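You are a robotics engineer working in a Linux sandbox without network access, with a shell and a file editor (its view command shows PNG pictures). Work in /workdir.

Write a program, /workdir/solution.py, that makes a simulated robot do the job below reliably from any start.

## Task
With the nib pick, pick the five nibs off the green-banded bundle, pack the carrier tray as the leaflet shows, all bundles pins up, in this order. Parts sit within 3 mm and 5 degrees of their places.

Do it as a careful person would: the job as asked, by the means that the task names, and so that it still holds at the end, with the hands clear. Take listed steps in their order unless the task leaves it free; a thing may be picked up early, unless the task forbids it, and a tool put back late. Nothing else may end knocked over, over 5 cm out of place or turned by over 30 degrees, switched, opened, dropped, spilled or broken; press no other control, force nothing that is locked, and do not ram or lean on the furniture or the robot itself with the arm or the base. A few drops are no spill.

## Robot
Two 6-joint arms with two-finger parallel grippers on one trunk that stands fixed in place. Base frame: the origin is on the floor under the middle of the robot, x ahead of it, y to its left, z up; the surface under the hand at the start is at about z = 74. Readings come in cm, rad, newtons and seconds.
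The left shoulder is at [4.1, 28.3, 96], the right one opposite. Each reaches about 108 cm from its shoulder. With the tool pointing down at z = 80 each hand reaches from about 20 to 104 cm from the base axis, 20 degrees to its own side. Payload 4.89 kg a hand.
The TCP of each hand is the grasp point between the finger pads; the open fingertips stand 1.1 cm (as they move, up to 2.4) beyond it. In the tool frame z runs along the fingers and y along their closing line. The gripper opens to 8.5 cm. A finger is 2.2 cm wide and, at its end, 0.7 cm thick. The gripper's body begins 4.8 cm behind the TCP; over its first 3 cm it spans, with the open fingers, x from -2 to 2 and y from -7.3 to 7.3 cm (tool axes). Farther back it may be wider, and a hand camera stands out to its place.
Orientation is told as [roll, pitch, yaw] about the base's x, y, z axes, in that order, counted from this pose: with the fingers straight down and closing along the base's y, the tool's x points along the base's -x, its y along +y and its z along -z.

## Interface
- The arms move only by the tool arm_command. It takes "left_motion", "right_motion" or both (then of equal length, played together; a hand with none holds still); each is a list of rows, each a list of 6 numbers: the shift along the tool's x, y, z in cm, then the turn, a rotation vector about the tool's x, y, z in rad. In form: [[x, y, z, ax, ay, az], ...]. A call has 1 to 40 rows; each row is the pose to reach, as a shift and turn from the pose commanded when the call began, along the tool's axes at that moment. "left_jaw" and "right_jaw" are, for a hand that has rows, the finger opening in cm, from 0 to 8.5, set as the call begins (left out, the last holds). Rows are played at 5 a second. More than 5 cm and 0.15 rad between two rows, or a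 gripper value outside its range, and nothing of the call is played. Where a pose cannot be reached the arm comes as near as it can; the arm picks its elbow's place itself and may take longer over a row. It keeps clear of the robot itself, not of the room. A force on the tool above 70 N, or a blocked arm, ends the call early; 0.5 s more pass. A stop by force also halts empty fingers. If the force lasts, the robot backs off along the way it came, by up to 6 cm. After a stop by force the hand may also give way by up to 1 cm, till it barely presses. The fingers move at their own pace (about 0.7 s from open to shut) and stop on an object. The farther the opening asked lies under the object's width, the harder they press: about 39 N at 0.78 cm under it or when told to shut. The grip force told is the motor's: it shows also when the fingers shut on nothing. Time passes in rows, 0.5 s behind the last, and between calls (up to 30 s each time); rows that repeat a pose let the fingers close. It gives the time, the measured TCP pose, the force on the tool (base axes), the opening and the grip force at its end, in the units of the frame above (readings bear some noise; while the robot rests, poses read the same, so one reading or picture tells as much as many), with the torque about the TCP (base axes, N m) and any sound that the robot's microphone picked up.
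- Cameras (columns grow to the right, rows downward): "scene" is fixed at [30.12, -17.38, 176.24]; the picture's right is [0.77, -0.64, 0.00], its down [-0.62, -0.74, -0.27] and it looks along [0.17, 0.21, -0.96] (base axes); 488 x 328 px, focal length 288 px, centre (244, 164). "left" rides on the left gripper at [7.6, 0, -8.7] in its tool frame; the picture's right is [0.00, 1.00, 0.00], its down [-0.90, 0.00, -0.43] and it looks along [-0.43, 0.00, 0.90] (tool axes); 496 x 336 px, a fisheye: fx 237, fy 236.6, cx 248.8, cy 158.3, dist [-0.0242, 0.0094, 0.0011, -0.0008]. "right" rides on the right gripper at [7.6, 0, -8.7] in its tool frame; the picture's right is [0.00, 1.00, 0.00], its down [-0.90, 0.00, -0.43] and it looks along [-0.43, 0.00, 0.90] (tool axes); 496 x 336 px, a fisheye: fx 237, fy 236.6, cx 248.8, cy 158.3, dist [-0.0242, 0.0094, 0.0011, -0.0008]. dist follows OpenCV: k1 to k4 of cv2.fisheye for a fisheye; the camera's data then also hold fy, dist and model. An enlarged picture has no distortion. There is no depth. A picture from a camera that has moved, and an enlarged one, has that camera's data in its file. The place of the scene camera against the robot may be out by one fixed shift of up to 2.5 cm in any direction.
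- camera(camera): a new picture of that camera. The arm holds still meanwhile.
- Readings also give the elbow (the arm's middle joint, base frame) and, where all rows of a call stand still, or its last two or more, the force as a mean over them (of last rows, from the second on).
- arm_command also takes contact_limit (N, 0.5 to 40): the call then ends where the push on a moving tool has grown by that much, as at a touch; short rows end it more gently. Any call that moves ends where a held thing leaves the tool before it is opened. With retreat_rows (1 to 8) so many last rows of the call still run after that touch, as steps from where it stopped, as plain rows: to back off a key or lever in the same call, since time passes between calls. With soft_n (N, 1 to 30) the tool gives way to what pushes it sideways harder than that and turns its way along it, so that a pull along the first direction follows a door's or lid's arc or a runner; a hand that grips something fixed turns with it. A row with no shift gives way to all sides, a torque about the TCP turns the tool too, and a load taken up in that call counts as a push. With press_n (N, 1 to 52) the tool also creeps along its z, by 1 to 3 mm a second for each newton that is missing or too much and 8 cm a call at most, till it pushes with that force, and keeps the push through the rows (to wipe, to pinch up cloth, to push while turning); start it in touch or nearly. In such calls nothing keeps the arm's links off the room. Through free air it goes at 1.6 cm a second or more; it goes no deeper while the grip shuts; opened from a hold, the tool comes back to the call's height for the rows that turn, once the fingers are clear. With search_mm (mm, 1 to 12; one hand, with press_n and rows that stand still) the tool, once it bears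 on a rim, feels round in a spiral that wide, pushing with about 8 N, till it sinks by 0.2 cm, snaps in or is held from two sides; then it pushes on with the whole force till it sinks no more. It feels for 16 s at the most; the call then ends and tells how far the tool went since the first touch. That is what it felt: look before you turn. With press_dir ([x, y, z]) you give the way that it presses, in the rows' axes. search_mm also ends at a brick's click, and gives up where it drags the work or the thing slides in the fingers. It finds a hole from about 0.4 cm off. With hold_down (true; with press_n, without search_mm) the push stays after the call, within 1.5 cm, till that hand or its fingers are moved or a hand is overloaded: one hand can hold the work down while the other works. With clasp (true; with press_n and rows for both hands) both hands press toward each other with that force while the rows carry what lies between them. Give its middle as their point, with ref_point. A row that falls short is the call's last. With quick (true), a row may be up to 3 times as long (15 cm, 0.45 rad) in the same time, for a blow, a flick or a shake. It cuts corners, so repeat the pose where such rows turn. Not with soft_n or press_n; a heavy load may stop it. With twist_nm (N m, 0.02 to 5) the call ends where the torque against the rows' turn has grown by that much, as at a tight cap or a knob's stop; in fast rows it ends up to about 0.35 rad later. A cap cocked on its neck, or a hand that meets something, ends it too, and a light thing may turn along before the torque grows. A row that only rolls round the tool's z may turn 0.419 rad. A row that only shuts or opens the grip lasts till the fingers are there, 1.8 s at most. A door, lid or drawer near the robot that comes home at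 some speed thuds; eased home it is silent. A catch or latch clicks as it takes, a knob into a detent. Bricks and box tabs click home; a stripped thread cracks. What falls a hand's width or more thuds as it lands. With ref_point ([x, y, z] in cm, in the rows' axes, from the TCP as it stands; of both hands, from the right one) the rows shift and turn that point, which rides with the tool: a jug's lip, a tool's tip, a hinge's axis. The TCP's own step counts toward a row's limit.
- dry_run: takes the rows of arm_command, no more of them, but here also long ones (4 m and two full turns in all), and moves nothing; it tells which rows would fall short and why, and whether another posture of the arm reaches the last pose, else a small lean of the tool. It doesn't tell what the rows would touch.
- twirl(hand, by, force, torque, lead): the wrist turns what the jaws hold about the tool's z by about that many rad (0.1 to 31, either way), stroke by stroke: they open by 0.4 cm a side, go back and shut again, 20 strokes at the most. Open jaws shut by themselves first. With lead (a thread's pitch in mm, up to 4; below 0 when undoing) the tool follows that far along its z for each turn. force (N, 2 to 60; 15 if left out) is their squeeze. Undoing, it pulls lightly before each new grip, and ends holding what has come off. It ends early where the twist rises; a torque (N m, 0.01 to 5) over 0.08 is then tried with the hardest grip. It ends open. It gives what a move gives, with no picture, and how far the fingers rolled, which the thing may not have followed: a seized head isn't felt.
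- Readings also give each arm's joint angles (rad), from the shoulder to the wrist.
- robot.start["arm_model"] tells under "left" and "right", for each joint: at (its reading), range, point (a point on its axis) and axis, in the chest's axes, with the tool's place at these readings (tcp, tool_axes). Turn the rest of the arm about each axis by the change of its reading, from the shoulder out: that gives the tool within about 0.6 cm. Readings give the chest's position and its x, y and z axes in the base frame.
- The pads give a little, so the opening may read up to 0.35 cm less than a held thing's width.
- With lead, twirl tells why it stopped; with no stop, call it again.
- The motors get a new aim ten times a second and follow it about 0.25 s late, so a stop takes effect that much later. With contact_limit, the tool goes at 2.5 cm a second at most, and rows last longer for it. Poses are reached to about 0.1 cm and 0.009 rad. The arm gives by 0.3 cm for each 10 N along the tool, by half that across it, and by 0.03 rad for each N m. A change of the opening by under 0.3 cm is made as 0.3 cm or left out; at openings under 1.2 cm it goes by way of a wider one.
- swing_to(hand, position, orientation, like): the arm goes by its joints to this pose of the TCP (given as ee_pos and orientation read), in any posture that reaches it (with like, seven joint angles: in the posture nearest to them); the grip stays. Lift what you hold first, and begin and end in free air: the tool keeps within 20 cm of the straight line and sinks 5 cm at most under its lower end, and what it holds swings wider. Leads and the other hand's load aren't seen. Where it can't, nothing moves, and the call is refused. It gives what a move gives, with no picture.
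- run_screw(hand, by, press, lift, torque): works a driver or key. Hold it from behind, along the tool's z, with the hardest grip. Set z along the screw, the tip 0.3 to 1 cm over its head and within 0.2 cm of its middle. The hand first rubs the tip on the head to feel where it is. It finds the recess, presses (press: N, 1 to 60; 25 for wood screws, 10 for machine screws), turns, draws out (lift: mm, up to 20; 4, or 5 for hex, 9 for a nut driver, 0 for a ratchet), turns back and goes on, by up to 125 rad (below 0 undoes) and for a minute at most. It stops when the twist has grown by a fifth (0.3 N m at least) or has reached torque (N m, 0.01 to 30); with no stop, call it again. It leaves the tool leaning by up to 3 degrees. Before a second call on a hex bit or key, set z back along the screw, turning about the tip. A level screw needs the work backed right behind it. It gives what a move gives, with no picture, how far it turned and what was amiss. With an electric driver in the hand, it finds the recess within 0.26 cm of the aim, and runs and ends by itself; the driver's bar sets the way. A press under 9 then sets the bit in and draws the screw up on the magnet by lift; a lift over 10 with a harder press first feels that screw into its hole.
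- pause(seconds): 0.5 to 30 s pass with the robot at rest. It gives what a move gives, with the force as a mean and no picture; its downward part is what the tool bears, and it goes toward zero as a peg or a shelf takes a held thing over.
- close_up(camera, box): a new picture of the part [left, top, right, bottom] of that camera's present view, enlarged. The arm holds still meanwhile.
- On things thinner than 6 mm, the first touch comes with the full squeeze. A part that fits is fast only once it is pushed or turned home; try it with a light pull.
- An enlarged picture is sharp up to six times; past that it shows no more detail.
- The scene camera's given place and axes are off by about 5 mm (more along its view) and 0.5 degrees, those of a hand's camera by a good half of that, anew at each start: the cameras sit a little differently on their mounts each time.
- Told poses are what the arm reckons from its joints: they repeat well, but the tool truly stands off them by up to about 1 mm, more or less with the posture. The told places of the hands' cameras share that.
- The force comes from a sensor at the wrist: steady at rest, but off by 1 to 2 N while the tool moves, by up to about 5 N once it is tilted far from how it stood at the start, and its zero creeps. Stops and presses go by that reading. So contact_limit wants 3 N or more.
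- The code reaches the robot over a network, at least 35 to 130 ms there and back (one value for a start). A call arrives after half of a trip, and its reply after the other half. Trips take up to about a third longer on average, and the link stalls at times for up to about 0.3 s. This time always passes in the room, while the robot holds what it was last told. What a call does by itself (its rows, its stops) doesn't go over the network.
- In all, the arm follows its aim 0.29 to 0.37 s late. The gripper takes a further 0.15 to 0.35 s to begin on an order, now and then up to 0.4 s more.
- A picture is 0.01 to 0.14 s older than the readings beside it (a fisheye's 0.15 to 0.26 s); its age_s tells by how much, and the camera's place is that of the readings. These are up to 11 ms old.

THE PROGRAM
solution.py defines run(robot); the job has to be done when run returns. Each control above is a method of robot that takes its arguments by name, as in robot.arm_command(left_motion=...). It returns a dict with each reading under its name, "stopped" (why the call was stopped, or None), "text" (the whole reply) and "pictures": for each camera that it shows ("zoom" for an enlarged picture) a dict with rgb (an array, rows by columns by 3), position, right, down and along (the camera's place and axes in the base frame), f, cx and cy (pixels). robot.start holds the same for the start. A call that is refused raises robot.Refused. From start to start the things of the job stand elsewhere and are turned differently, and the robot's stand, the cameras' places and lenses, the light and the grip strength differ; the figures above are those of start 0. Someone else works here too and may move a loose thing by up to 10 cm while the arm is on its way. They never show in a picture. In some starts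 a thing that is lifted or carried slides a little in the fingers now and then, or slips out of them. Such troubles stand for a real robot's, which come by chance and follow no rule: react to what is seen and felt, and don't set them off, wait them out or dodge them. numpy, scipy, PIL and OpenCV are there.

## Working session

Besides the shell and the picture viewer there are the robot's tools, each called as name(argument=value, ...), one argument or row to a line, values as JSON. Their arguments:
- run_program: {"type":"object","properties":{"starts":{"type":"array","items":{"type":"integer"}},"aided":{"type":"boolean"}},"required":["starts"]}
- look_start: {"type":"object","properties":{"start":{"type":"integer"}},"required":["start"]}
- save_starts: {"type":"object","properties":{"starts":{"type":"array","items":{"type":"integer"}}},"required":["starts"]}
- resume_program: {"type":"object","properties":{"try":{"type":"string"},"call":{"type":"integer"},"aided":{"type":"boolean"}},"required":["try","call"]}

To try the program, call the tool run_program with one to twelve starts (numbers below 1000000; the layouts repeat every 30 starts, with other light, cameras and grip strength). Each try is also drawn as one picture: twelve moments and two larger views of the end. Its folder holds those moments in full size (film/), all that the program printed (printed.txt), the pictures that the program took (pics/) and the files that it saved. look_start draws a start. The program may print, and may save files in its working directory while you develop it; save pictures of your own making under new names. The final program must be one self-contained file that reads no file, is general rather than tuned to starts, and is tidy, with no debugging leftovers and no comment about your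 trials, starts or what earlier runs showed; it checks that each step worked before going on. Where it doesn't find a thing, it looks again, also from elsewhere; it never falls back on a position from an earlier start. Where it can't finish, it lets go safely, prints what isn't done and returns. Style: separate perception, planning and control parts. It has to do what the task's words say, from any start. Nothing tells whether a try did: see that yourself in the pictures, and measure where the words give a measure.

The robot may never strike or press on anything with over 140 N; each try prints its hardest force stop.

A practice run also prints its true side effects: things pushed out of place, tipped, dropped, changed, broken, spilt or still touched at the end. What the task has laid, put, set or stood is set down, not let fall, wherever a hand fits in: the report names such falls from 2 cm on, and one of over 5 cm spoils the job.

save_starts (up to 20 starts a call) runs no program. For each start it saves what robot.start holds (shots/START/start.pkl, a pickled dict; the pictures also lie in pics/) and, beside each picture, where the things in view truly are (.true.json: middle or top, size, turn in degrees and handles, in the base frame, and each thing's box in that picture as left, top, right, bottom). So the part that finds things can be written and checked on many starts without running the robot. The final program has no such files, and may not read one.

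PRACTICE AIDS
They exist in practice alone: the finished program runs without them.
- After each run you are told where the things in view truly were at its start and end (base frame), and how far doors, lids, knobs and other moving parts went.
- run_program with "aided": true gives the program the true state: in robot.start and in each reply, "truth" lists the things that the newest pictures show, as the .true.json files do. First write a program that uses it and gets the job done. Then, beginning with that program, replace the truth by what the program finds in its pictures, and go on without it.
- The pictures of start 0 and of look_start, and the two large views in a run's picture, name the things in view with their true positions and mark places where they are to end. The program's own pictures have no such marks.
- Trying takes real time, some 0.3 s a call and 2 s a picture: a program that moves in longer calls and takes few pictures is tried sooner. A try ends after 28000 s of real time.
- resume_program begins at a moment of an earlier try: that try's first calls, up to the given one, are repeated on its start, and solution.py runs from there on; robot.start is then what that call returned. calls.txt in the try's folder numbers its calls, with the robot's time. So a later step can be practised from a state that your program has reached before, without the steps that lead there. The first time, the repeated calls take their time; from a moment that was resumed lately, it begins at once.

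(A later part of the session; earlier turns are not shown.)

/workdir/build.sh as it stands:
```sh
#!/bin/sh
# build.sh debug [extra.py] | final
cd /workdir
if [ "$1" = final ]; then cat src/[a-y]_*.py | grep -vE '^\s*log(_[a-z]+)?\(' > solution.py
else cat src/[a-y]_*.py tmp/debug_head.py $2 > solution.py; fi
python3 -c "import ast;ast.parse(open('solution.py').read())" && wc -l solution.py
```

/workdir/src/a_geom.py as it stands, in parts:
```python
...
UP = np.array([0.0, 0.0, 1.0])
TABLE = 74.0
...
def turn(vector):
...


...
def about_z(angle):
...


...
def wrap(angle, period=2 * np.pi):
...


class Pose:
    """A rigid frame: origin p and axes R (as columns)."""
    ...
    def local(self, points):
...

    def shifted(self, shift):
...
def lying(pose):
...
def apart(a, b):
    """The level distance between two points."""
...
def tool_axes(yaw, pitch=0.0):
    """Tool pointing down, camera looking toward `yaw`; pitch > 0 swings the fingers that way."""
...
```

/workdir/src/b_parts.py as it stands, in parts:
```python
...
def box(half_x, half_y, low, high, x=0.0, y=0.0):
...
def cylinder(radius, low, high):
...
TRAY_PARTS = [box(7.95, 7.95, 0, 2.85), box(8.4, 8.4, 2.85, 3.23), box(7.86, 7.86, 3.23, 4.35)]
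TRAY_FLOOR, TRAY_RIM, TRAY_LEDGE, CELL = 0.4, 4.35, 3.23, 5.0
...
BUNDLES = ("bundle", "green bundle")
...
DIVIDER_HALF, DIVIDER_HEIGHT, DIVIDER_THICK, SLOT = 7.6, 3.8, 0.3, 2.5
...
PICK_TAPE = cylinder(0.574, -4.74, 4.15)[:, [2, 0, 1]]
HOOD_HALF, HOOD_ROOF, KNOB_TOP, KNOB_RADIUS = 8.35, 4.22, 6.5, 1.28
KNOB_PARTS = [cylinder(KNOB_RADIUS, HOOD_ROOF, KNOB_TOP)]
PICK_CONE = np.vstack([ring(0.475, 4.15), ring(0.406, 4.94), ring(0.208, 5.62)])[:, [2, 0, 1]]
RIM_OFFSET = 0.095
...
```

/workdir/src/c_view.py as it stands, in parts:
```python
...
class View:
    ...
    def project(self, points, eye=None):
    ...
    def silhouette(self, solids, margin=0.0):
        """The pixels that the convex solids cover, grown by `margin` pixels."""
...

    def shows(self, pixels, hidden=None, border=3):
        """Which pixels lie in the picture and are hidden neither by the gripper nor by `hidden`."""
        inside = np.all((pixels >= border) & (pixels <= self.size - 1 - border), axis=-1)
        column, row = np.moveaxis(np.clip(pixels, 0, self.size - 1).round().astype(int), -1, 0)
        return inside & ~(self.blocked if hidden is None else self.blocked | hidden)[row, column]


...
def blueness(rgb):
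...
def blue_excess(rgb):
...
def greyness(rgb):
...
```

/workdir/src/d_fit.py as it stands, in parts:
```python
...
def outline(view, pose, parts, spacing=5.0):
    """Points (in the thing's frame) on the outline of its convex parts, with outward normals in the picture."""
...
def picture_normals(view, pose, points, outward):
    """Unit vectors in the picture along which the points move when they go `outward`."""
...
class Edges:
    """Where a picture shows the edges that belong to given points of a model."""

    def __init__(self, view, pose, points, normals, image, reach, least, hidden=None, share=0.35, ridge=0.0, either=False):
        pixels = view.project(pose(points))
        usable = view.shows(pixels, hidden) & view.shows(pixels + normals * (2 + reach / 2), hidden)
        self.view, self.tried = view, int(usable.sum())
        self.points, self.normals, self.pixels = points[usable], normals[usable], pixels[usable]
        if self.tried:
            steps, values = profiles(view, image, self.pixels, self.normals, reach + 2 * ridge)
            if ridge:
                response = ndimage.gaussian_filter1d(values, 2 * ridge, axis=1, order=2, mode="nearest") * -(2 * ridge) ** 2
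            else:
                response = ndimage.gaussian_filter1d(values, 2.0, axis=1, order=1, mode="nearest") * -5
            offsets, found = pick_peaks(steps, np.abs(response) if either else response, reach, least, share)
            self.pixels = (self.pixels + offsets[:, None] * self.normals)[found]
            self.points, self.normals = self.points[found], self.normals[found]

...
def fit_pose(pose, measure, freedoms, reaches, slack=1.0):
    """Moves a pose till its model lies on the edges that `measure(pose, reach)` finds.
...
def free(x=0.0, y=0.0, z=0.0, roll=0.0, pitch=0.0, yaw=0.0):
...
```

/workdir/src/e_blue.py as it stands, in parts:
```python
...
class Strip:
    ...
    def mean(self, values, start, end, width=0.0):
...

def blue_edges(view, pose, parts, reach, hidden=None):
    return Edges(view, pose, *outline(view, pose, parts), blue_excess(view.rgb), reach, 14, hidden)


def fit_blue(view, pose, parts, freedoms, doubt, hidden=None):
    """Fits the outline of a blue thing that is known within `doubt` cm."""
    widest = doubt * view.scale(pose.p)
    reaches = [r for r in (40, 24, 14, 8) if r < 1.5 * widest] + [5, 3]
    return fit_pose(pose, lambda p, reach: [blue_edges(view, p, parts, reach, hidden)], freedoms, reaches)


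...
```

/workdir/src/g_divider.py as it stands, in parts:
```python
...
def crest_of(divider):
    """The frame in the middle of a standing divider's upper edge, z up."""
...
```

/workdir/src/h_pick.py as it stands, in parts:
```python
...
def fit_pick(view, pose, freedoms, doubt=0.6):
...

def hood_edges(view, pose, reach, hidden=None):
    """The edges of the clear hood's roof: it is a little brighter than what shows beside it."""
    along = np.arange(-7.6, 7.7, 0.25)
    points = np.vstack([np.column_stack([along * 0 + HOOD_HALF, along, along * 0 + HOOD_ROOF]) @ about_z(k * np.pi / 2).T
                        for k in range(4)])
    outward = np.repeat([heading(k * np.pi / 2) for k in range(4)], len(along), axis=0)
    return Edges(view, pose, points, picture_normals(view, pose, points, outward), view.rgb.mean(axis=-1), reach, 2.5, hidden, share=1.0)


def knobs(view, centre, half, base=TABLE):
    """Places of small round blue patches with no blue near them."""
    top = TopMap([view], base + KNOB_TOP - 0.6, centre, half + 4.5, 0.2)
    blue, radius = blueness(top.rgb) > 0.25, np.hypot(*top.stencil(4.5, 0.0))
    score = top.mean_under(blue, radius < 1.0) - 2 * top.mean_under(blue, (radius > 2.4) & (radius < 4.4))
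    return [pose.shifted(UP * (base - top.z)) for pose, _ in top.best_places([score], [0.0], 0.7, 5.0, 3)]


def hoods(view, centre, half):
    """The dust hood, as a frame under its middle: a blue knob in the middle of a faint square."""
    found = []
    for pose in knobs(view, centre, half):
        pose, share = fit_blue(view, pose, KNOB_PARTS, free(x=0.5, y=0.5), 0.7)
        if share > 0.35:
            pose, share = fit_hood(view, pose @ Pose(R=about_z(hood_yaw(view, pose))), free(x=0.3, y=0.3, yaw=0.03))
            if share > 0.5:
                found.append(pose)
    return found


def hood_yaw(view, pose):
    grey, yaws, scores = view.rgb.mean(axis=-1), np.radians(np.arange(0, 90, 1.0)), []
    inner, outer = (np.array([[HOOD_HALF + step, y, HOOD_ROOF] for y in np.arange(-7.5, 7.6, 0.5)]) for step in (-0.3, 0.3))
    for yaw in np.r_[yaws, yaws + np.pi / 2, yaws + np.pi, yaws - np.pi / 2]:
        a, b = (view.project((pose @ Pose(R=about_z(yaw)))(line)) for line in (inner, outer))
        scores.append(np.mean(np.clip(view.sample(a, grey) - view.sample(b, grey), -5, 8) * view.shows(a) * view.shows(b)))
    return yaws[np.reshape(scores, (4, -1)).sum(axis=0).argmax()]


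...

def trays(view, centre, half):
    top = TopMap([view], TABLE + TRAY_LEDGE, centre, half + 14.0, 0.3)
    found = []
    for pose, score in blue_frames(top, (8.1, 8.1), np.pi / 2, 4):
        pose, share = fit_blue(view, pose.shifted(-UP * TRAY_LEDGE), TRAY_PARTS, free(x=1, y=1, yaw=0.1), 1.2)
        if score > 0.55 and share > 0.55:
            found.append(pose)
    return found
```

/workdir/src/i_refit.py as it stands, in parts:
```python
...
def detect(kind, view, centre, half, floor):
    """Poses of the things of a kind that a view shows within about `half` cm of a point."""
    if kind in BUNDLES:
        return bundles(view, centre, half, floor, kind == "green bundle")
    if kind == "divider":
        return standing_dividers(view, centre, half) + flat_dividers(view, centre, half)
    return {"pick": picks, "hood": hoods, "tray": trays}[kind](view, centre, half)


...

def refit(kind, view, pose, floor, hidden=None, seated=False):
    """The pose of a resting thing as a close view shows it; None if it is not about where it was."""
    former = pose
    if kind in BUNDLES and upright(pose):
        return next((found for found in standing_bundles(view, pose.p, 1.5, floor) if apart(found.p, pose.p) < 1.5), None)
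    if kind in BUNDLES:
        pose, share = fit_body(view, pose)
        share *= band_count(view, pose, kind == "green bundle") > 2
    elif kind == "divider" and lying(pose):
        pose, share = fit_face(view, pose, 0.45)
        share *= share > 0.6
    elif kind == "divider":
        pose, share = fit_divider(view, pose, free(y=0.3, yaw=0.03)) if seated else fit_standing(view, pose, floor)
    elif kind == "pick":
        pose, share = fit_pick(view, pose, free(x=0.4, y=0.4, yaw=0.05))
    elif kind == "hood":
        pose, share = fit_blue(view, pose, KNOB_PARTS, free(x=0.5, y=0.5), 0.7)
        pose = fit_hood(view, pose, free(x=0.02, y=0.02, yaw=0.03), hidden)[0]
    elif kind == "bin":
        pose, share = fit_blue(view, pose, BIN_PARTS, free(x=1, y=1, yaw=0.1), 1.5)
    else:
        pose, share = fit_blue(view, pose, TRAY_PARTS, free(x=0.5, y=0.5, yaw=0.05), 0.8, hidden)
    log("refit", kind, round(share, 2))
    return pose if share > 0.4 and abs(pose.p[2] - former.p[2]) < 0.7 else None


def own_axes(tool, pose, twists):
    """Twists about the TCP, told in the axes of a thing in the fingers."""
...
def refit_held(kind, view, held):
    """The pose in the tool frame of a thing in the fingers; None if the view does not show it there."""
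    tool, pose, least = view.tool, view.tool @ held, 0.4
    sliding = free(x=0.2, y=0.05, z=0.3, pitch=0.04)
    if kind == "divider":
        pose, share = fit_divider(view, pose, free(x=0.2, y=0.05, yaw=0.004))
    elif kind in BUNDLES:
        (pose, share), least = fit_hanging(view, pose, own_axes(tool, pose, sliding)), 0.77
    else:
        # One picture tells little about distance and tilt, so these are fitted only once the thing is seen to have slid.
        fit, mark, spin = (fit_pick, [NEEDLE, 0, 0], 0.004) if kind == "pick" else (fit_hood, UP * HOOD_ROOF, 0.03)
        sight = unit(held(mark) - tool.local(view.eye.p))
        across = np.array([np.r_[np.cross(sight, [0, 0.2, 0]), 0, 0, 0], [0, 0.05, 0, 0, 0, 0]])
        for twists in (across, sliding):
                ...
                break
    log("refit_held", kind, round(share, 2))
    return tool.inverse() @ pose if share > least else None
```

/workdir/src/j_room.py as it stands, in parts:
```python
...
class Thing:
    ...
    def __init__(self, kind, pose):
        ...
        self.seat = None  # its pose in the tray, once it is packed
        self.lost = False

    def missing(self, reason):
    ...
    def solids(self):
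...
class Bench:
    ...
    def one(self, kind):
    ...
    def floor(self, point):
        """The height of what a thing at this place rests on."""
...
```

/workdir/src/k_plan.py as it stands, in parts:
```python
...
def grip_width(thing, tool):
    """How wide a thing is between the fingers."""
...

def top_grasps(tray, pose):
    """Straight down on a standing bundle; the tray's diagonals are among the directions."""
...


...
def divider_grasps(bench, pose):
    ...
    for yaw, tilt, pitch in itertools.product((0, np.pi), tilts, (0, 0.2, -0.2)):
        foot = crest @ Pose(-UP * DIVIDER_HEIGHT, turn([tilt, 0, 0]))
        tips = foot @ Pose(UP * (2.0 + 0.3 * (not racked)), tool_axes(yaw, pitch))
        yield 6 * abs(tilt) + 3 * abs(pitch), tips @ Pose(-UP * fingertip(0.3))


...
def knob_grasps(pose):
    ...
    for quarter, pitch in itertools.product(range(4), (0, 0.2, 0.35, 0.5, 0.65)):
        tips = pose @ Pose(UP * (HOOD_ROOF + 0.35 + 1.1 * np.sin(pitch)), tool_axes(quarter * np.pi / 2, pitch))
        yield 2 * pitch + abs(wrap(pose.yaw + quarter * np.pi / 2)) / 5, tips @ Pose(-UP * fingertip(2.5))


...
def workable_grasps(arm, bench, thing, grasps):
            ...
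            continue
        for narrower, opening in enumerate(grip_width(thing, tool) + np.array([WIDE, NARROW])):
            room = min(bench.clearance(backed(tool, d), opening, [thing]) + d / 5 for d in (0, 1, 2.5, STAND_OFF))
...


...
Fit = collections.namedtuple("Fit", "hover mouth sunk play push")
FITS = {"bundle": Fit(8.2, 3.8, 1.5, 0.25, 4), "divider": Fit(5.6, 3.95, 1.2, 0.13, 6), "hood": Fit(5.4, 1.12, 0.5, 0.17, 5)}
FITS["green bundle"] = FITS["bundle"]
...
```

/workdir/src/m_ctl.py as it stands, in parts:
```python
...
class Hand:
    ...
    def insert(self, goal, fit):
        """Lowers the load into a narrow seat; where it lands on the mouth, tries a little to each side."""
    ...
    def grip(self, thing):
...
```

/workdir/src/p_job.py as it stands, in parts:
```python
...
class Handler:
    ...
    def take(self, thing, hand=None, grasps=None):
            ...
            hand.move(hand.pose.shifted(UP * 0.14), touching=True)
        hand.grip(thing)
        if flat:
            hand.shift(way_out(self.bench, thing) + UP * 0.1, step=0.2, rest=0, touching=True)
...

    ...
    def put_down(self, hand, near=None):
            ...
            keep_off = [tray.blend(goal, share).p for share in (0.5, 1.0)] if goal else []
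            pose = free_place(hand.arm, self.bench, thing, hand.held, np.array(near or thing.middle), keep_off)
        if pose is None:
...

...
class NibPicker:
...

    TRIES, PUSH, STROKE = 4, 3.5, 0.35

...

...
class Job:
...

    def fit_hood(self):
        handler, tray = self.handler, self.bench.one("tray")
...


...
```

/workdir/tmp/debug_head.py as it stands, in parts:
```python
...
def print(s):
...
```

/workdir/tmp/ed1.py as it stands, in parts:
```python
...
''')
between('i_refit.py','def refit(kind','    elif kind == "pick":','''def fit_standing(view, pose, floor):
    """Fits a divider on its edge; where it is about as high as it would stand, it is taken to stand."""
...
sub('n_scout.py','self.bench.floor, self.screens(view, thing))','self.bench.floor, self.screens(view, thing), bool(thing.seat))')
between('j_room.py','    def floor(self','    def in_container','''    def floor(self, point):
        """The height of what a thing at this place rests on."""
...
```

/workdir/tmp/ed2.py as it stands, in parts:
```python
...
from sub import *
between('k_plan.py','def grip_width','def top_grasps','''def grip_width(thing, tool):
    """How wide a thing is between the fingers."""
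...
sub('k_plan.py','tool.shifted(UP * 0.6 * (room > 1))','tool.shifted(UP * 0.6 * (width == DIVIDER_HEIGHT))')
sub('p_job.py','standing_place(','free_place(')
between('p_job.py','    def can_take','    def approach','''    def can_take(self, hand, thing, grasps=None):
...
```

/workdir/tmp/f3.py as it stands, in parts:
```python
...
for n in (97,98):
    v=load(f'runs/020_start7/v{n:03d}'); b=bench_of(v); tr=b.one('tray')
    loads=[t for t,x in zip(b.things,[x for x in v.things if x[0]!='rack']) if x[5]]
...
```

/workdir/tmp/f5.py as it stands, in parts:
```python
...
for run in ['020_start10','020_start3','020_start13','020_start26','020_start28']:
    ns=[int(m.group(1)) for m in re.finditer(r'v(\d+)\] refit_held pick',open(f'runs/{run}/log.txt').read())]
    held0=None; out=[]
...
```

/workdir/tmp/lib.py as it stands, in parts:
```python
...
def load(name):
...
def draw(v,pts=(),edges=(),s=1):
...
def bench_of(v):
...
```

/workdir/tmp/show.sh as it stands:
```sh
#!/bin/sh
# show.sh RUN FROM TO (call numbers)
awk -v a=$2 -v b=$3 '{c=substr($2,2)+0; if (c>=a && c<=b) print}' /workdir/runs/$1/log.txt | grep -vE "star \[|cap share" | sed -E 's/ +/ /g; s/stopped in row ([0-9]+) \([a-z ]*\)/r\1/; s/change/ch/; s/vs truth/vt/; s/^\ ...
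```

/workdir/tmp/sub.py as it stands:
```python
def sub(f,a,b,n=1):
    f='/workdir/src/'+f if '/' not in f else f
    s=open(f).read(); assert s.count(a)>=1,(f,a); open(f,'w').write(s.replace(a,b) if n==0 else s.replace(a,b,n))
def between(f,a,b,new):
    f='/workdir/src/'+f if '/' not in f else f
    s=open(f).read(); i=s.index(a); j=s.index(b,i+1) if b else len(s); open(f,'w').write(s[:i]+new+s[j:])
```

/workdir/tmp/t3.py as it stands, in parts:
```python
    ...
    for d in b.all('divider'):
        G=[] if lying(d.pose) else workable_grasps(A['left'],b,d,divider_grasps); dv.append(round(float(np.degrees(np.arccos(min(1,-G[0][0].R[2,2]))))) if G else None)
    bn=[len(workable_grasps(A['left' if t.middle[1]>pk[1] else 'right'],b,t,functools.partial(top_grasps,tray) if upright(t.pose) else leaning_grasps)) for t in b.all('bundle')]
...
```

```bash
cd /workdir && cat > tmp/ed3.py <<'E'
import sys; sys.path.insert(0,'tmp')
from sub import *
between('e_blue.py','def blue_edges','def fit_blue','''def glare(view, solids):
    """The pixels on and round white highlights on the solids."""
    inside, grey = view.silhouette(solids), greyness(view.rgb)
    around = view.silhouette(solids, 12) & ~inside & ~view.blocked
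    white = inside & (blueness(view.rgb) < 0.12) & (grey > 1.25 * np.median(grey[around] if around.any() else grey))
    white = cv2.morphologyEx(np.uint8(white), cv2.MORPH_OPEN, np.ones((3, 3), np.uint8))
    return cv2.distanceTransform(1 - white, cv2.DIST_L2, 3) <= 0.3 * view.scale(solids[0].mean(axis=0))


def blue_edges(view, pose, parts, reach, hidden=False):
    hidden = hidden | glare(view, [pose(part) for part in parts])
    return Edges(view, pose, *outline(view, pose, parts), blue_excess(view.rgb), reach, 14, hidden)


''')
sub('e_blue.py','doubt, hidden=None','doubt, hidden=False')
sub('c_view.py','def shows(self, pixels, hidden=None','def shows(self, pixels, hidden=False')
sub('c_view.py','~(self.blocked if hidden is None else self.blocked | hidden)','~(self.blocked | hidden)')
sub('d_fit.py','least, hidden=None','least, hidden=False')
sub('i_refit.py','floor, hidden=None','floor, hidden=False')
between('h_pick.py','def hood_edges','def knobs','''def hood_edges(view, pose, reach):
    """The edges of the clear hood's roof, but for those that have the foot of a wall close beside them."""
    sides = [about_z(k * np.pi / 2) for k in range(4)]
    sides = [side for side in sides if not -0.3 < pose.local(view.eye.p) @ side[:, 0] - HOOD_HALF < 6]
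    edge = np.array([[HOOD_HALF, y, HOOD_ROOF] for y in np.arange(-7.6, 7.7, 0.25)])
    points, outward = np.vstack([edge @ side.T for side in sides]), np.repeat([side[:, 0] for side in sides], len(edge), axis=0)
    return Edges(view, pose, points, picture_normals(view, pose, points, outward), view.rgb.mean(axis=-1), reach, 2.5, share=1.0)


''')
between('h_pick.py','def hoods','def hood_yaw','''def hoods(view, centre, half, floor):
    """The dust hood, as a frame under its middle: a blue knob in the middle of a faint square."""
    found = []
    for base in (TABLE, TABLE + TRAY_LEDGE):
        for pose in knobs(view, centre, half, base):
            pose, share = fit_blue(view, pose, KNOB_PARTS, free(x=0.5, y=0.5), 0.7)
            if share > 0.35 and (floor(pose.p) > TABLE) == (base > TABLE):
                pose, share = fit_hood(view, pose @ Pose(R=about_z(hood_yaw(view, pose))), free(x=0.3, y=0.3, yaw=0.03))
                found += [pose] * (share > 0.5)
    return found


''')
between('h_pick.py','def fit_hood','def trays','''def fit_hood(view, pose, freedoms):
    scale = view.scale(pose.p)
    pose, _ = fit_blue(view, pose, KNOB_PARTS, freedoms[:2], 0.7)
    return fit_pose(pose, lambda p, reach: [hood_edges(view, p, reach), blue_edges(view, p, KNOB_PARTS, reach)], freedoms,
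                    [max(2.0, r * scale) for r in (0.4, 0.25, 0.15)], max(1.0, scale / 14))


''')
sub('i_refit.py','''    return {"pick": picks, "hood": hoods, "tray": trays}[kind](view, centre, half)''','''    if kind == "hood":
        return hoods(view, centre, half, floor)
    return (picks if kind == "pick" else trays)(view, centre, half)''')
between('i_refit.py','''        pose, share = fit_blue(view, pose, KNOB_PARTS''','    elif kind == "bin"','''        pose, share = fit_hood(view, pose, free(x=0.3, y=0.3, yaw=0.03))
''')
between('i_refit.py','''        # One picture tells''','    log("refit_held"','''        # One picture tells little about distance, so the likely ways of giving are preferred to a free slide.
        fit, spin, likely = (fit_pick, 0.004, free(x=0.1, y=0.05, pitch=0.04)) if kind == "pick" else \\
            (fit_hood, 0.03, own_axes(tool, pose, free(x=0.2, y=0.05)))
        (pose, share), slid = (fit(view, pose, np.vstack([ways, free(yaw=spin)])) for ways in (likely, own_axes(tool, pose, sliding)))
        if slid[1] > share + 0.05:
            pose, share = slid
''')
# divider grasps
between('k_plan.py','''        foot = crest @ Pose(-UP * DIVIDER_HEIGHT, turn''','''        yield 6 * abs(tilt)''','''        pivot, depth = (DIVIDER_HEIGHT, 1.8) if racked else (0.75, 1.5)
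        tips = crest @ Pose(-UP * pivot, turn([tilt, 0, 0])) @ Pose(UP * (pivot - depth), tool_axes(yaw, pitch))
''')
sub('k_plan.py','''def top_grasps''','''def span(thing, tool):
    """How far the fingers must be apart to pass over a thing that may stand askew between them."""
    if thing.kind == "divider" and not lying(thing.pose):
        return DIVIDER_THICK + 2 * abs(tool.local(crest_of(thing.pose).p)[1])
    return grip_width(thing, tool)


def top_grasps''')
sub('k_plan.py','enumerate(grip_width(thing, tool) + np.array','enumerate(span(thing, tool) + np.array')
sub('k_plan.py','"hood": Fit(5.4, 1.12, 0.5, 0.17, 5)','"hood": Fit(5.4, 1.12, 0.85, 0.2, 5)')
# home
sub('j_room.py','''        self.lost = False
''','''        self.home = None  # where it was last taken from, outside of the tray
        self.lost = False
''')
sub('p_job.py','''        hand.grip(thing)
''','''        if apart(thing.middle, self.bench.one("tray").pose.p) > 9:
            thing.home = thing.pose
        hand.grip(thing)
''')
sub('p_job.py','''np.array(near or thing.middle), keep_off)''','''np.array(near or thing.middle), keep_off) or thing.home''')
sub('p_job.py','TRIES, PUSH, STROKE = 4,','TRIES, PUSH, STROKE = 3,')
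E
python3 tmp/ed3.py; cat > tmp/f6.py <<'E'
from lib import *
import re,os
log=lambda *a:None
def T(v,name): return [t for t in v.truth if t['name']==name]
for run in sorted(glob.glob('runs/020_*')+glob.glob('runs/019_*')):
    L=open(run+'/log.txt').read(); o=''
    for m in re.finditer(r'v(\d+)\] refit(_held)? hood',L):
        v=load(f'{run}/v{int(m.group(1)):03d}'); b=bench_of(v); t=T(v,'dust hood')
        if not t: continue
        t=t[0]
        if m.group(2): p=refit_held('hood',v,Pose(*v.held)); p=p and v.tool@p
        else: p=refit('hood',v,b.one('hood').pose,b.floor)
        o+=f" {'H' if m.group(2) else 'R'}"+('None' if p is None else f"{(p.p-t['centre']+[0,0,3.25]).round(2)}{np.degrees(wrap(p.yaw-np.radians(t['yaw']),np.pi/2)):.1f}/{np.degrees(np.arccos(min(1,p.R[2,2]))):.1f}").replace('  ',' ')
        if not m.group(2) and t['centre'][2]>80: o+=f" det{[q.p.round(1) for q in hoods(v,b.one('tray').pose.p,12,b.floor)]}"
    print(run[5:],o[:330])
for n in (98,102,133):
    v=load(f'runs/020_start7/v{n:03d}'); b=bench_of(v); tr=b.one('tray'); tr.pose.p[0]=78.6
    hid=v.silhouette([s for o in b.things if o is not tr and (o.pose.p[2]>80 or o.seat and o.kind in BUNDLES) for s in o.solids()],3)
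    p,s=fit_blue(v,tr.pose,TRAY_PARTS,free(x=.5,y=.5,yaw=.05),.8,hid); print(p.p,s)
E
python3 tmp/f6.py
```

```text
refit hood 0.57
refit_held hood 0.82
019_start0  R[0.01 0.07 0.05]0.3/0.0 H[0.03 0.06 0.25]0.4/0.3
refit hood 0.7
refit_held hood 0.91
refit hood 0.76
refit_held hood 0.81
refit hood 0.56
019_start15  R[ 0.04 -0.09 0.05]-0.5/0.0 H[0.05 0.04 0.22]-0.1/0.6 R[0.02 0.06 0.05]-0.1/0.0 H[ 0.11 -0.06 0.16]0.2/0.6 R[ 0.06 -0.1 -0.02]0.2/0.0 det[array([76.8, -6.1, 77.2])]
019_start19 
refit hood 0.67
refit_held hood 0.75
refit hood 0.56
019_start2  R[-0.73 0.08 0.05]0.2/0.0 H[-0.34 -0.16 0.22]2.0/2.1 R[ 0.12 0.01 -0.02]-0.7/0.0 det[array([79.3, -2.6, 77.2])]
019_start26 
019_start6 
refit hood 0.67
refit_held hood 0.9
020_start10  R[-0.71 0.06 0.05]0.2/0.0 H[-0.22 -0.13 0.2 ]-0.0/0.6
refit hood 0.75
refit_held hood 0.76
020_start13  R[-0.14 -0.02 0.05]0.4/0.0 H[-0.53 -0.05 0.13]-0.1/0.1
refit hood 0.8
refit_held hood 0.72
020_start17  R[-0.23 -0.03 0.05]0.5/0.0 H[-0.4 -0.04 0.22]0.8/0.8
refit hood 0.74
refit_held hood 0.88
020_start18  R[0.  0.08 0.05]0.2/0.0 H[0.02 0.03 0.21]0.4/0.1
020_start19 
refit hood 0.81
refit_held hood 0.82
020_start24  R[ 0.09 -0.04 0.05]0.0/0.0 H[0.05 0.04 0.15]0.1/0.2
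refit hood 0.65
refit_held hood 0.81
020_start26  R[-0.73 -0.36 0.05]-0.2/0.0 H[ 0.05 -0.03 0.2 ]0.2/0.5
refit hood 0.63
refit_held hood 0.91
020_start28  R[ 0.01 -0.03 0.05]0.5/0.0 H[ 0.03 -0.06 0.22]0.5/0.5
refit hood 0.58
refit_held hood 0.77
020_start3  R[ 0.05 -0.04 0.05]-0.1/0.0 H[-0.05 0.05 0.18]0.1/0.2
refit hood 0.68
refit_held hood 0.54
020_start6  R[-0.75 -0.13 0.05]0.4/0.0 H[-0.41 -0.09 -0.11]-0.2/0.2
refit hood 0.0
refit hood 0.79
refit_held hood 0.76
020_start7  RNone R[ 0.03 -0.04 0.05]-0.4/0.0 H[-0.02 -0.07 0.12]0.1/0.7
refit hood 0.69
refit_held hood 0.8
020_start8  R[-0.01 0.02 0.05]-0.3/0.0 H[ 0.02 -0.04 0.16]-0.4/0.5
[78.611 -2.277 74.058] 1.0
[78.588 -2.285 74.058] 0.967032967032967
[78.596 -2.286 74.058] 0.9777777777777777
```

```bash
cd /workdir && cat > tmp/f7.py <<'E'
from lib import *
import re,os
ims=[]
for run,k in (('020_start10',0),('020_start6',0),('020_start13',1),('020_start6',1)):
    run='runs/'+run; L=open(run+'/log.txt').read()
    m=list(re.finditer(r'v(\d+)\] refit(_held)? hood',L))[k]
    v=load(f'{run}/v{int(m.group(1)):03d}'); b=bench_of(v); h=b.one('hood').pose if not k else v.tool@Pose(*v.held)
    p,s=fit_blue(v,h,KNOB_PARTS,free(x=.3,y=.3),.7); print(h.p,p.p,s,h.local(v.eye.p))
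    ims.append(draw(v,[h(outline(v,h,KNOB_PARTS)[0]),h(box(HOOD_HALF,HOOD_HALF,0,HOOD_ROOF))],[blue_edges(v,p,KNOB_PARTS,5),hood_edges(v,p,.4*v.scale(p.p))],1))
cv2.imwrite('tmp/o.png',np.vstack([np.hstack(ims[:2]),np.hstack(ims[2:])]))
E
python3 tmp/f7.py
```

```text
[ 96.689 -27.274  74.   ] [ 96.465 -27.336  74.   ] 0.6666666666666666 [-10.768  -0.316  20.089]
[ 94.723 -18.812  74.   ] [ 94.56  -18.866  74.   ] 0.6578947368421053 [-10.908   0.091  20.095]
[79.114  1.487 82.598] [78.864  1.37  82.598] 0.0 [-9.505 -0.21  13.749]
[79.28   2.152 82.645] [79.414  2.136 82.646] 0.0 [-9.724  0.128 14.213]
```

View /workdir/tmp/o.png

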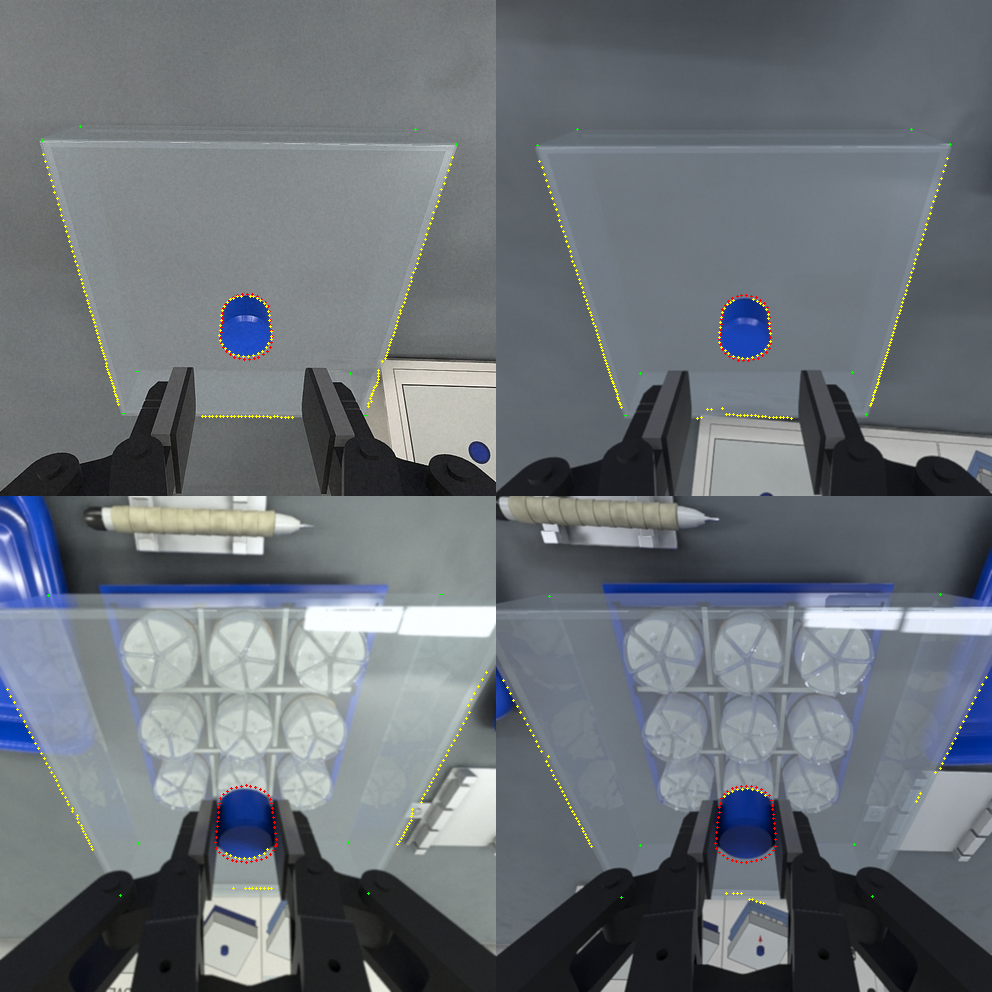

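```bash
cd /workdir && cat > tmp/f8.py <<'E'
from lib import *
import re,os
log=lambda *a:None
D=[]
for run in sorted(glob.glob('runs/020_*')+glob.glob('runs/019_*')):
    L=open(run+'/log.txt').read()
    for m in re.finditer(r'v(\d+)\] (refit|looked for) hood',L):
        v=load(f'{run}/v{int(m.group(1)):03d}'); t=[t for t in v.truth if t['name']=='dust hood']
        if not t or t[0]['centre'][2]>78 or (m.group(2)!='refit' and int(m.group(1))>40): continue
        p=Pose([*t[0]['centre'][:2],74],about_z(np.radians(t[0]['yaw'])))
        q,s=fit_blue(v,p,KNOB_PARTS,free(x=.5,y=.5),.5)
        if s<.3: continue
        e=Edges(v,q,*outline(v,q,KNOB_PARTS,2.0),blue_excess(v.rgb),5,14)
        D.append((v,p,e,m.group(2)))
print(len(D))
def res(x):
    out=[]
    for i,(v,p,e,_) in enumerate(D):
        P=e.points.copy(); sh=(P[:,2]-HOOD_ROOF)/(KNOB_TOP-HOOD_ROOF)
        P[:,:2]*=((x[0]*(1-sh)+x[1]*sh)/KNOB_RADIUS)[:,None]; P[:,2]=x[2]*(1-sh)+x[3]*sh
        d=x[4+2*i:6+2*i]
        out+= [np.sum((v.project(p.shifted([*d,0])(P))-e.pixels)*e.normals,axis=1)*.5,d/.08]
    return np.concatenate(out)
r=least_squares(res,np.r_[1.28,1.28,4.22,6.5,np.zeros(2*len(D))],loss='soft_l1'); print(r.x[:4],np.median(np.abs(r.fun)))
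d=r.x[4:].reshape(-1,2)
for k in ('refit','looked for'): print(k,d[[x[3]==k for x in D]].mean(0),d[[x[3]==k for x in D]].std(0))
E
python3 tmp/f8.py
```

```text
34
[1.259 1.282 4.471 6.298] 0.08331414993904368
refit [-0.006 -0.013] [0.042 0.045]
looked for [-0.01  -0.009] [0.052 0.048]
```

```bash
cd /workdir && cat > tmp/ed4.py <<'E'
import sys; sys.path.insert(0,'tmp')
from sub import *
sub('b_parts.py','''HOOD_HALF, HOOD_ROOF, KNOB_TOP, KNOB_RADIUS = 8.35, 4.22, 6.5, 1.28
KNOB_PARTS = [cylinder(KNOB_RADIUS, HOOD_ROOF, KNOB_TOP)]
''','''HOOD_HALF, HOOD_ROOF, KNOB_TOP = 8.35, 4.4, 6.5
KNOB = cylinder(1.27, 4.47, 6.3)
''')
between('h_pick.py','def fit_hood','def trays','''def knob_edges(view, pose, reach):
    return Edges(view, pose, *outline(view, pose, [KNOB], 1.0), blue_excess(view.rgb), reach, 14, share=1.0)


def fit_knob(view, pose):
    return fit_pose(pose, lambda p, reach: [knob_edges(view, p, reach)], free(x=0.4, y=0.4),
                    [max(2.0, r * view.scale(pose.p)) for r in (0.8, 0.4, 0.2)])


def fit_hood(view, pose, freedoms):
    scale = view.scale(pose.p)
    return fit_pose(fit_knob(view, pose)[0], lambda p, reach: [hood_edges(view, p, reach), knob_edges(view, p, reach)], freedoms,
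                    [max(2.0, r * scale) for r in (0.45, 0.3, 0.15)], max(1.0, scale / 14))


''')
sub('h_pick.py','fit_blue(view, pose, KNOB_PARTS, free(x=0.5, y=0.5), 0.7)','fit_knob(view, pose)')
between('i_refit.py','''    else:
        # One picture tells''','    log("refit_held"','''    elif kind == "hood":
        pose, share = fit_hood(view, pose, free(x=0.2, y=0.2, z=0.2, yaw=0.03))
    else:
        # One picture tells little about the pick's distance, so its swing under a push is preferred to a free slide.
        (pose, share), slid = (fit_pick(view, pose, np.vstack([ways, free(yaw=0.004)]))
                               for ways in (free(x=0.1, y=0.05, pitch=0.04), own_axes(tool, pose, sliding)))
        if slid[1] > share + 0.05:
            pose, share = slid
''')
sub('k_plan.py','UP * (HOOD_ROOF + 0.35 + 1.1','UP * (HOOD_ROOF + 0.2 + 1.1')
E
python3 tmp/ed4.py; sed -i 's/^log=lambda.*/import lib; lib.log=lambda *a:None/; s/\[0,0,3.25\]/[0,0,3.2]/; /^for n in (98/,$d' tmp/f6.py; python3 tmp/f6.py
```

```text
019_start0  R[ 0.03 0.01 -0. ]0.3/0.0 H[0.02 0.06 0.01]0.4/0.2
019_start15  R[ 0.05 -0.09 -0. ]-0.4/0.0 H[ 0.04 0.03 -0.03]-0.1/0.5 R[ 0.03 0.05 -0. ]-0.0/0.0 H[ 0.04 -0.06 -0.06]0.1/0.3 R[ 0.04 -0.06 -0.07]0.2/0.0 det[array([76.7, -6.1, 77.2])]
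019_start19 
019_start2  R[ 0.02 -0.05 -0. ]0.3/0.0 H[-0.04 -0.02 -0.02]0.4/0.2 R[ 0.02 -0.04 -0.07]0.0/0.0 det[array([79.2, -2.6, 77.2])]
019_start26 
019_start6 
020_start10  R[ 0.05 0.07 -0. ]0.4/0.0 H[-0.03 0.11 0.09]-0.0/0.4
020_start13  R[-0.11 -0.  -0. ]-0.3/0.0 H[ 0.01 -0.04 -0.09]-0.1/0.1
020_start17  R[-0.03 -0.02 -0. ]1.3/0.0 H[ 0.07 0.01 -0.04]0.4/0.2
020_start18  R[-0.  0.07 -0. ]0.2/0.0 H[ 0.02 0.04 -0.02]0.4/0.1
020_start19 
020_start24  R[ 0.09 -0.05 -0. ]0.0/0.0 H[ 0.06 0.02 -0.09]0.1/0.1
020_start26  R[ 0.01 0.02 -0. ]-0.4/0.0 H[-0.02 -0.03 -0.04]0.2/0.3
020_start28  R[ 0.01 -0.06 -0. ]0.5/0.0 H[ 0.  -0.05 -0.04]0.5/0.4
020_start3  R[ 0.07 0.01 -0. ]-0.2/0.0 H[-0.05 0.04 -0.06]0.1/0.1
020_start6  R[ 0.05 -0.04 -0. ]0.5/0.0 H[-0.  -0.05 -0.02]0.1/0.2
020_start7  RNone R[ 0.03 -0.03 -0. ]-0.3/0.0 H[ 0.01 -0.09 -0.1 ]0.2/0.4
020_start8  R[-0.01 -0.03 -0. ]-0.2/0.0 H[ 0.03 -0.05 -0.08]-0.3/0.2
```

```bash
cd /workdir && sed -i "s/b,d,divider_grasps)/b,d,functools.partial(divider_grasps,b))/" tmp/t3.py && python3 tmp/t3.py | cut -c1-150 | awk 'NR==1 || $1==2 || $1==3|| $1==6 || $1==7 || $1==8 || $1==13 || $1==18 || $1==19 || $1==20 || $1==24 || $1==28 || $1==29 || $1==17|| /None/'; tmp/show.sh 020_start17 228 240 | grep -v refit; tmp/show.sh 020_start28 486 496 | grep -v refit
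```

```text
89.5
2 [48, 2] -7.2 ([-9.0, 1.5], -15, [56, 74]) [0, 0, 0, 12] [8, 24, 24, 48, 24, 28, 28, 24] 11 10.0
3 [48, 2] -1.5 ([-2.0, 1.5], 0, [90, 122]) [0, 0, 0, 0] [13, 24, 26, 36, 24, 34, 30, 24] 0 11.3
6 [24, 2] -1.2 ([-3.0, 0.0], 0, [98, 82]) [0, 14, 0, 5] [8, 24, 22, 40, 24, 30, 28, 24] 11 6.5
7 [48, 2] 0.2  [0, 0, 0, 0] [9, 24, 26, 48, 24, 28, 30, 24] 0 6.0
8 [24, 2] -9.1 ([-9.0, 4.5], 0, [50, 68]) [0, 0, 0, 0] [11, 24, 26, 48, 24, 30, 30, 24] 0 7.9
13 [48, 2] -6.9 ([-9.0, 0.0], 0, [68, 54]) [0, 0, 0, 2] [9, 24, 26, 48, 24, 30, 30, 24] 11 10.5
15 [48, 2] -2.8 ([0.0, 1.5], 0, [88, 132]) [None, 0, 0, 0] [8, 24, 23, 48, 24, 30, 30, 24] 0 10.3
17 [48, 2] -8.9 ([-10.0, 4.5], 15, [48, 80]) [0, 0, 0, 12] [9, 24, 24, 48, 24, 34, 34, 24] 11 10.2
18 [48, 2] -2.3 ([-3.0, 1.5], 0, [82, 98]) [0, 0, 0, 0] [11, 24, 26, 36, 24, 28, 28, 24] 0 9.7
19 [42, 2] -15.5 ([-18.0, 0.0], 0, [26, 26]) [0, 14, 0, 2] [9, 24, 26, 48, 24, 30, 34, 24] 11 11.0
20 [48, 2] -6.1 ([-6.0, 4.5], 0, [72, 138]) [0, 0, 0, 0] [9, 24, 22, 48, 24, 28, 30, 24] 0 11.6
24 [48, 2] 3.2  [0, 0, 0, 0] [9, 24, 26, 48, 24, 34, 28, 24] 0 9.1
28 [48, 2] -4.0 ([-4.0, -3.0], 0, [86, 78]) [0, 0, 0, 0] [9, 24, 26, 48, 24, 28, 30, 24] 0 10.8
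29 [48, 2] 10.1  [0, 0, 0, 0] [9, 24, 26, 48, 24, 20, 34, 24] 0 10.5
[c229 v60] seen divider [93.74 18.91 76.3] ch [-0.07 -0.17 0.2] [0. 0. 0.] vt [0.04 -0.09 0.] yaw 90.0/-90.0 tilt 0.0/180
[c232 v60] gap 0.28
[c233 v60] Could not yet fit the dividers: the divider slipped out of the left hand.
[c233 v60] at persist:2256 > pack_dividers:2339 > fetch:2022 > take:2012 > move:1701 > follow:1698 > play:1676 > feel_load:1685
[c235 v61] looked for divider [93.763 18.906 76.] 0.0 [[97.3, 19.1, 76.1], [93.8, 19.0, 76.1], [80.6, -0.5, 76.3], [75.7, -1.3, 76.3]]
[c235 v61] take divider [93.813 19.01 76.1] [93.813 19.01 78.593] [0. 0. -1.] 1.85
[c237 v62] seen divider [93.75 18.87 76.3] ch [-0.07 -0.14 0.2] [0. 0. -0.] vt [0.05 -0.03 0.] yaw 90.3/-90.0 tilt 0.0/180
[c240 v62] gap 0.28
[c486 v120] seen bundle [65.39 -24.14 77.69] ch [-0.03 -0.05 -0.] [-0. -0. -179.8] vt [-0.01 -0.04 -0.01] yaw 0.5/0.0 tilt 0.0/0
[c489 v120] gap 4.08
[c491 v120] reply right r5: the held thing left the tool; the commanded pose is now the measured one [24.084 -8.575 -0.306] [-0.4 -0.3 1.] 0.2 []
[c491 v120] Could not yet pack the eight other bundles: the bundle slipped out of the right hand.
[c491 v120] at persist:2256 > pack_bundles:2370 > pack_bundle:2345 > seat:2111 > hover:2097 > travel:1724 > fly:1711 > follow:1698 > play:1676 > feel_load:1685
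[c493 v121] looked for bundle [68.448 -19.922 76.] 0.0 [[74.6, 7.5, 77.3], [79.6, 6.6, 77.3], [84.4, 5.6, 77.3], [73.8, 2.6, 77.3], [82.5, -4.2, 77.3], [77.6, -3.2, 77.3], [72.8, -2.4, 77.4]
[c493 v121] take bundle [59.711 -27.174 76.3] [58.518 -27.806 77.1] [0.625 0.331 -0.707] 5.58
[c496 v122] seen bundle [59.3 -27.36 76.3] ch [-0.03 0.03 0.] [0.3 0. 0.] vt [-0. -0.06 0.1] yaw 0.0/-62.0 tilt 90.0/90
```

```bash
cd /workdir && ./build.sh debug && cp solution.py tmp/solution_021.py
```

```text
2494 solution.py
```

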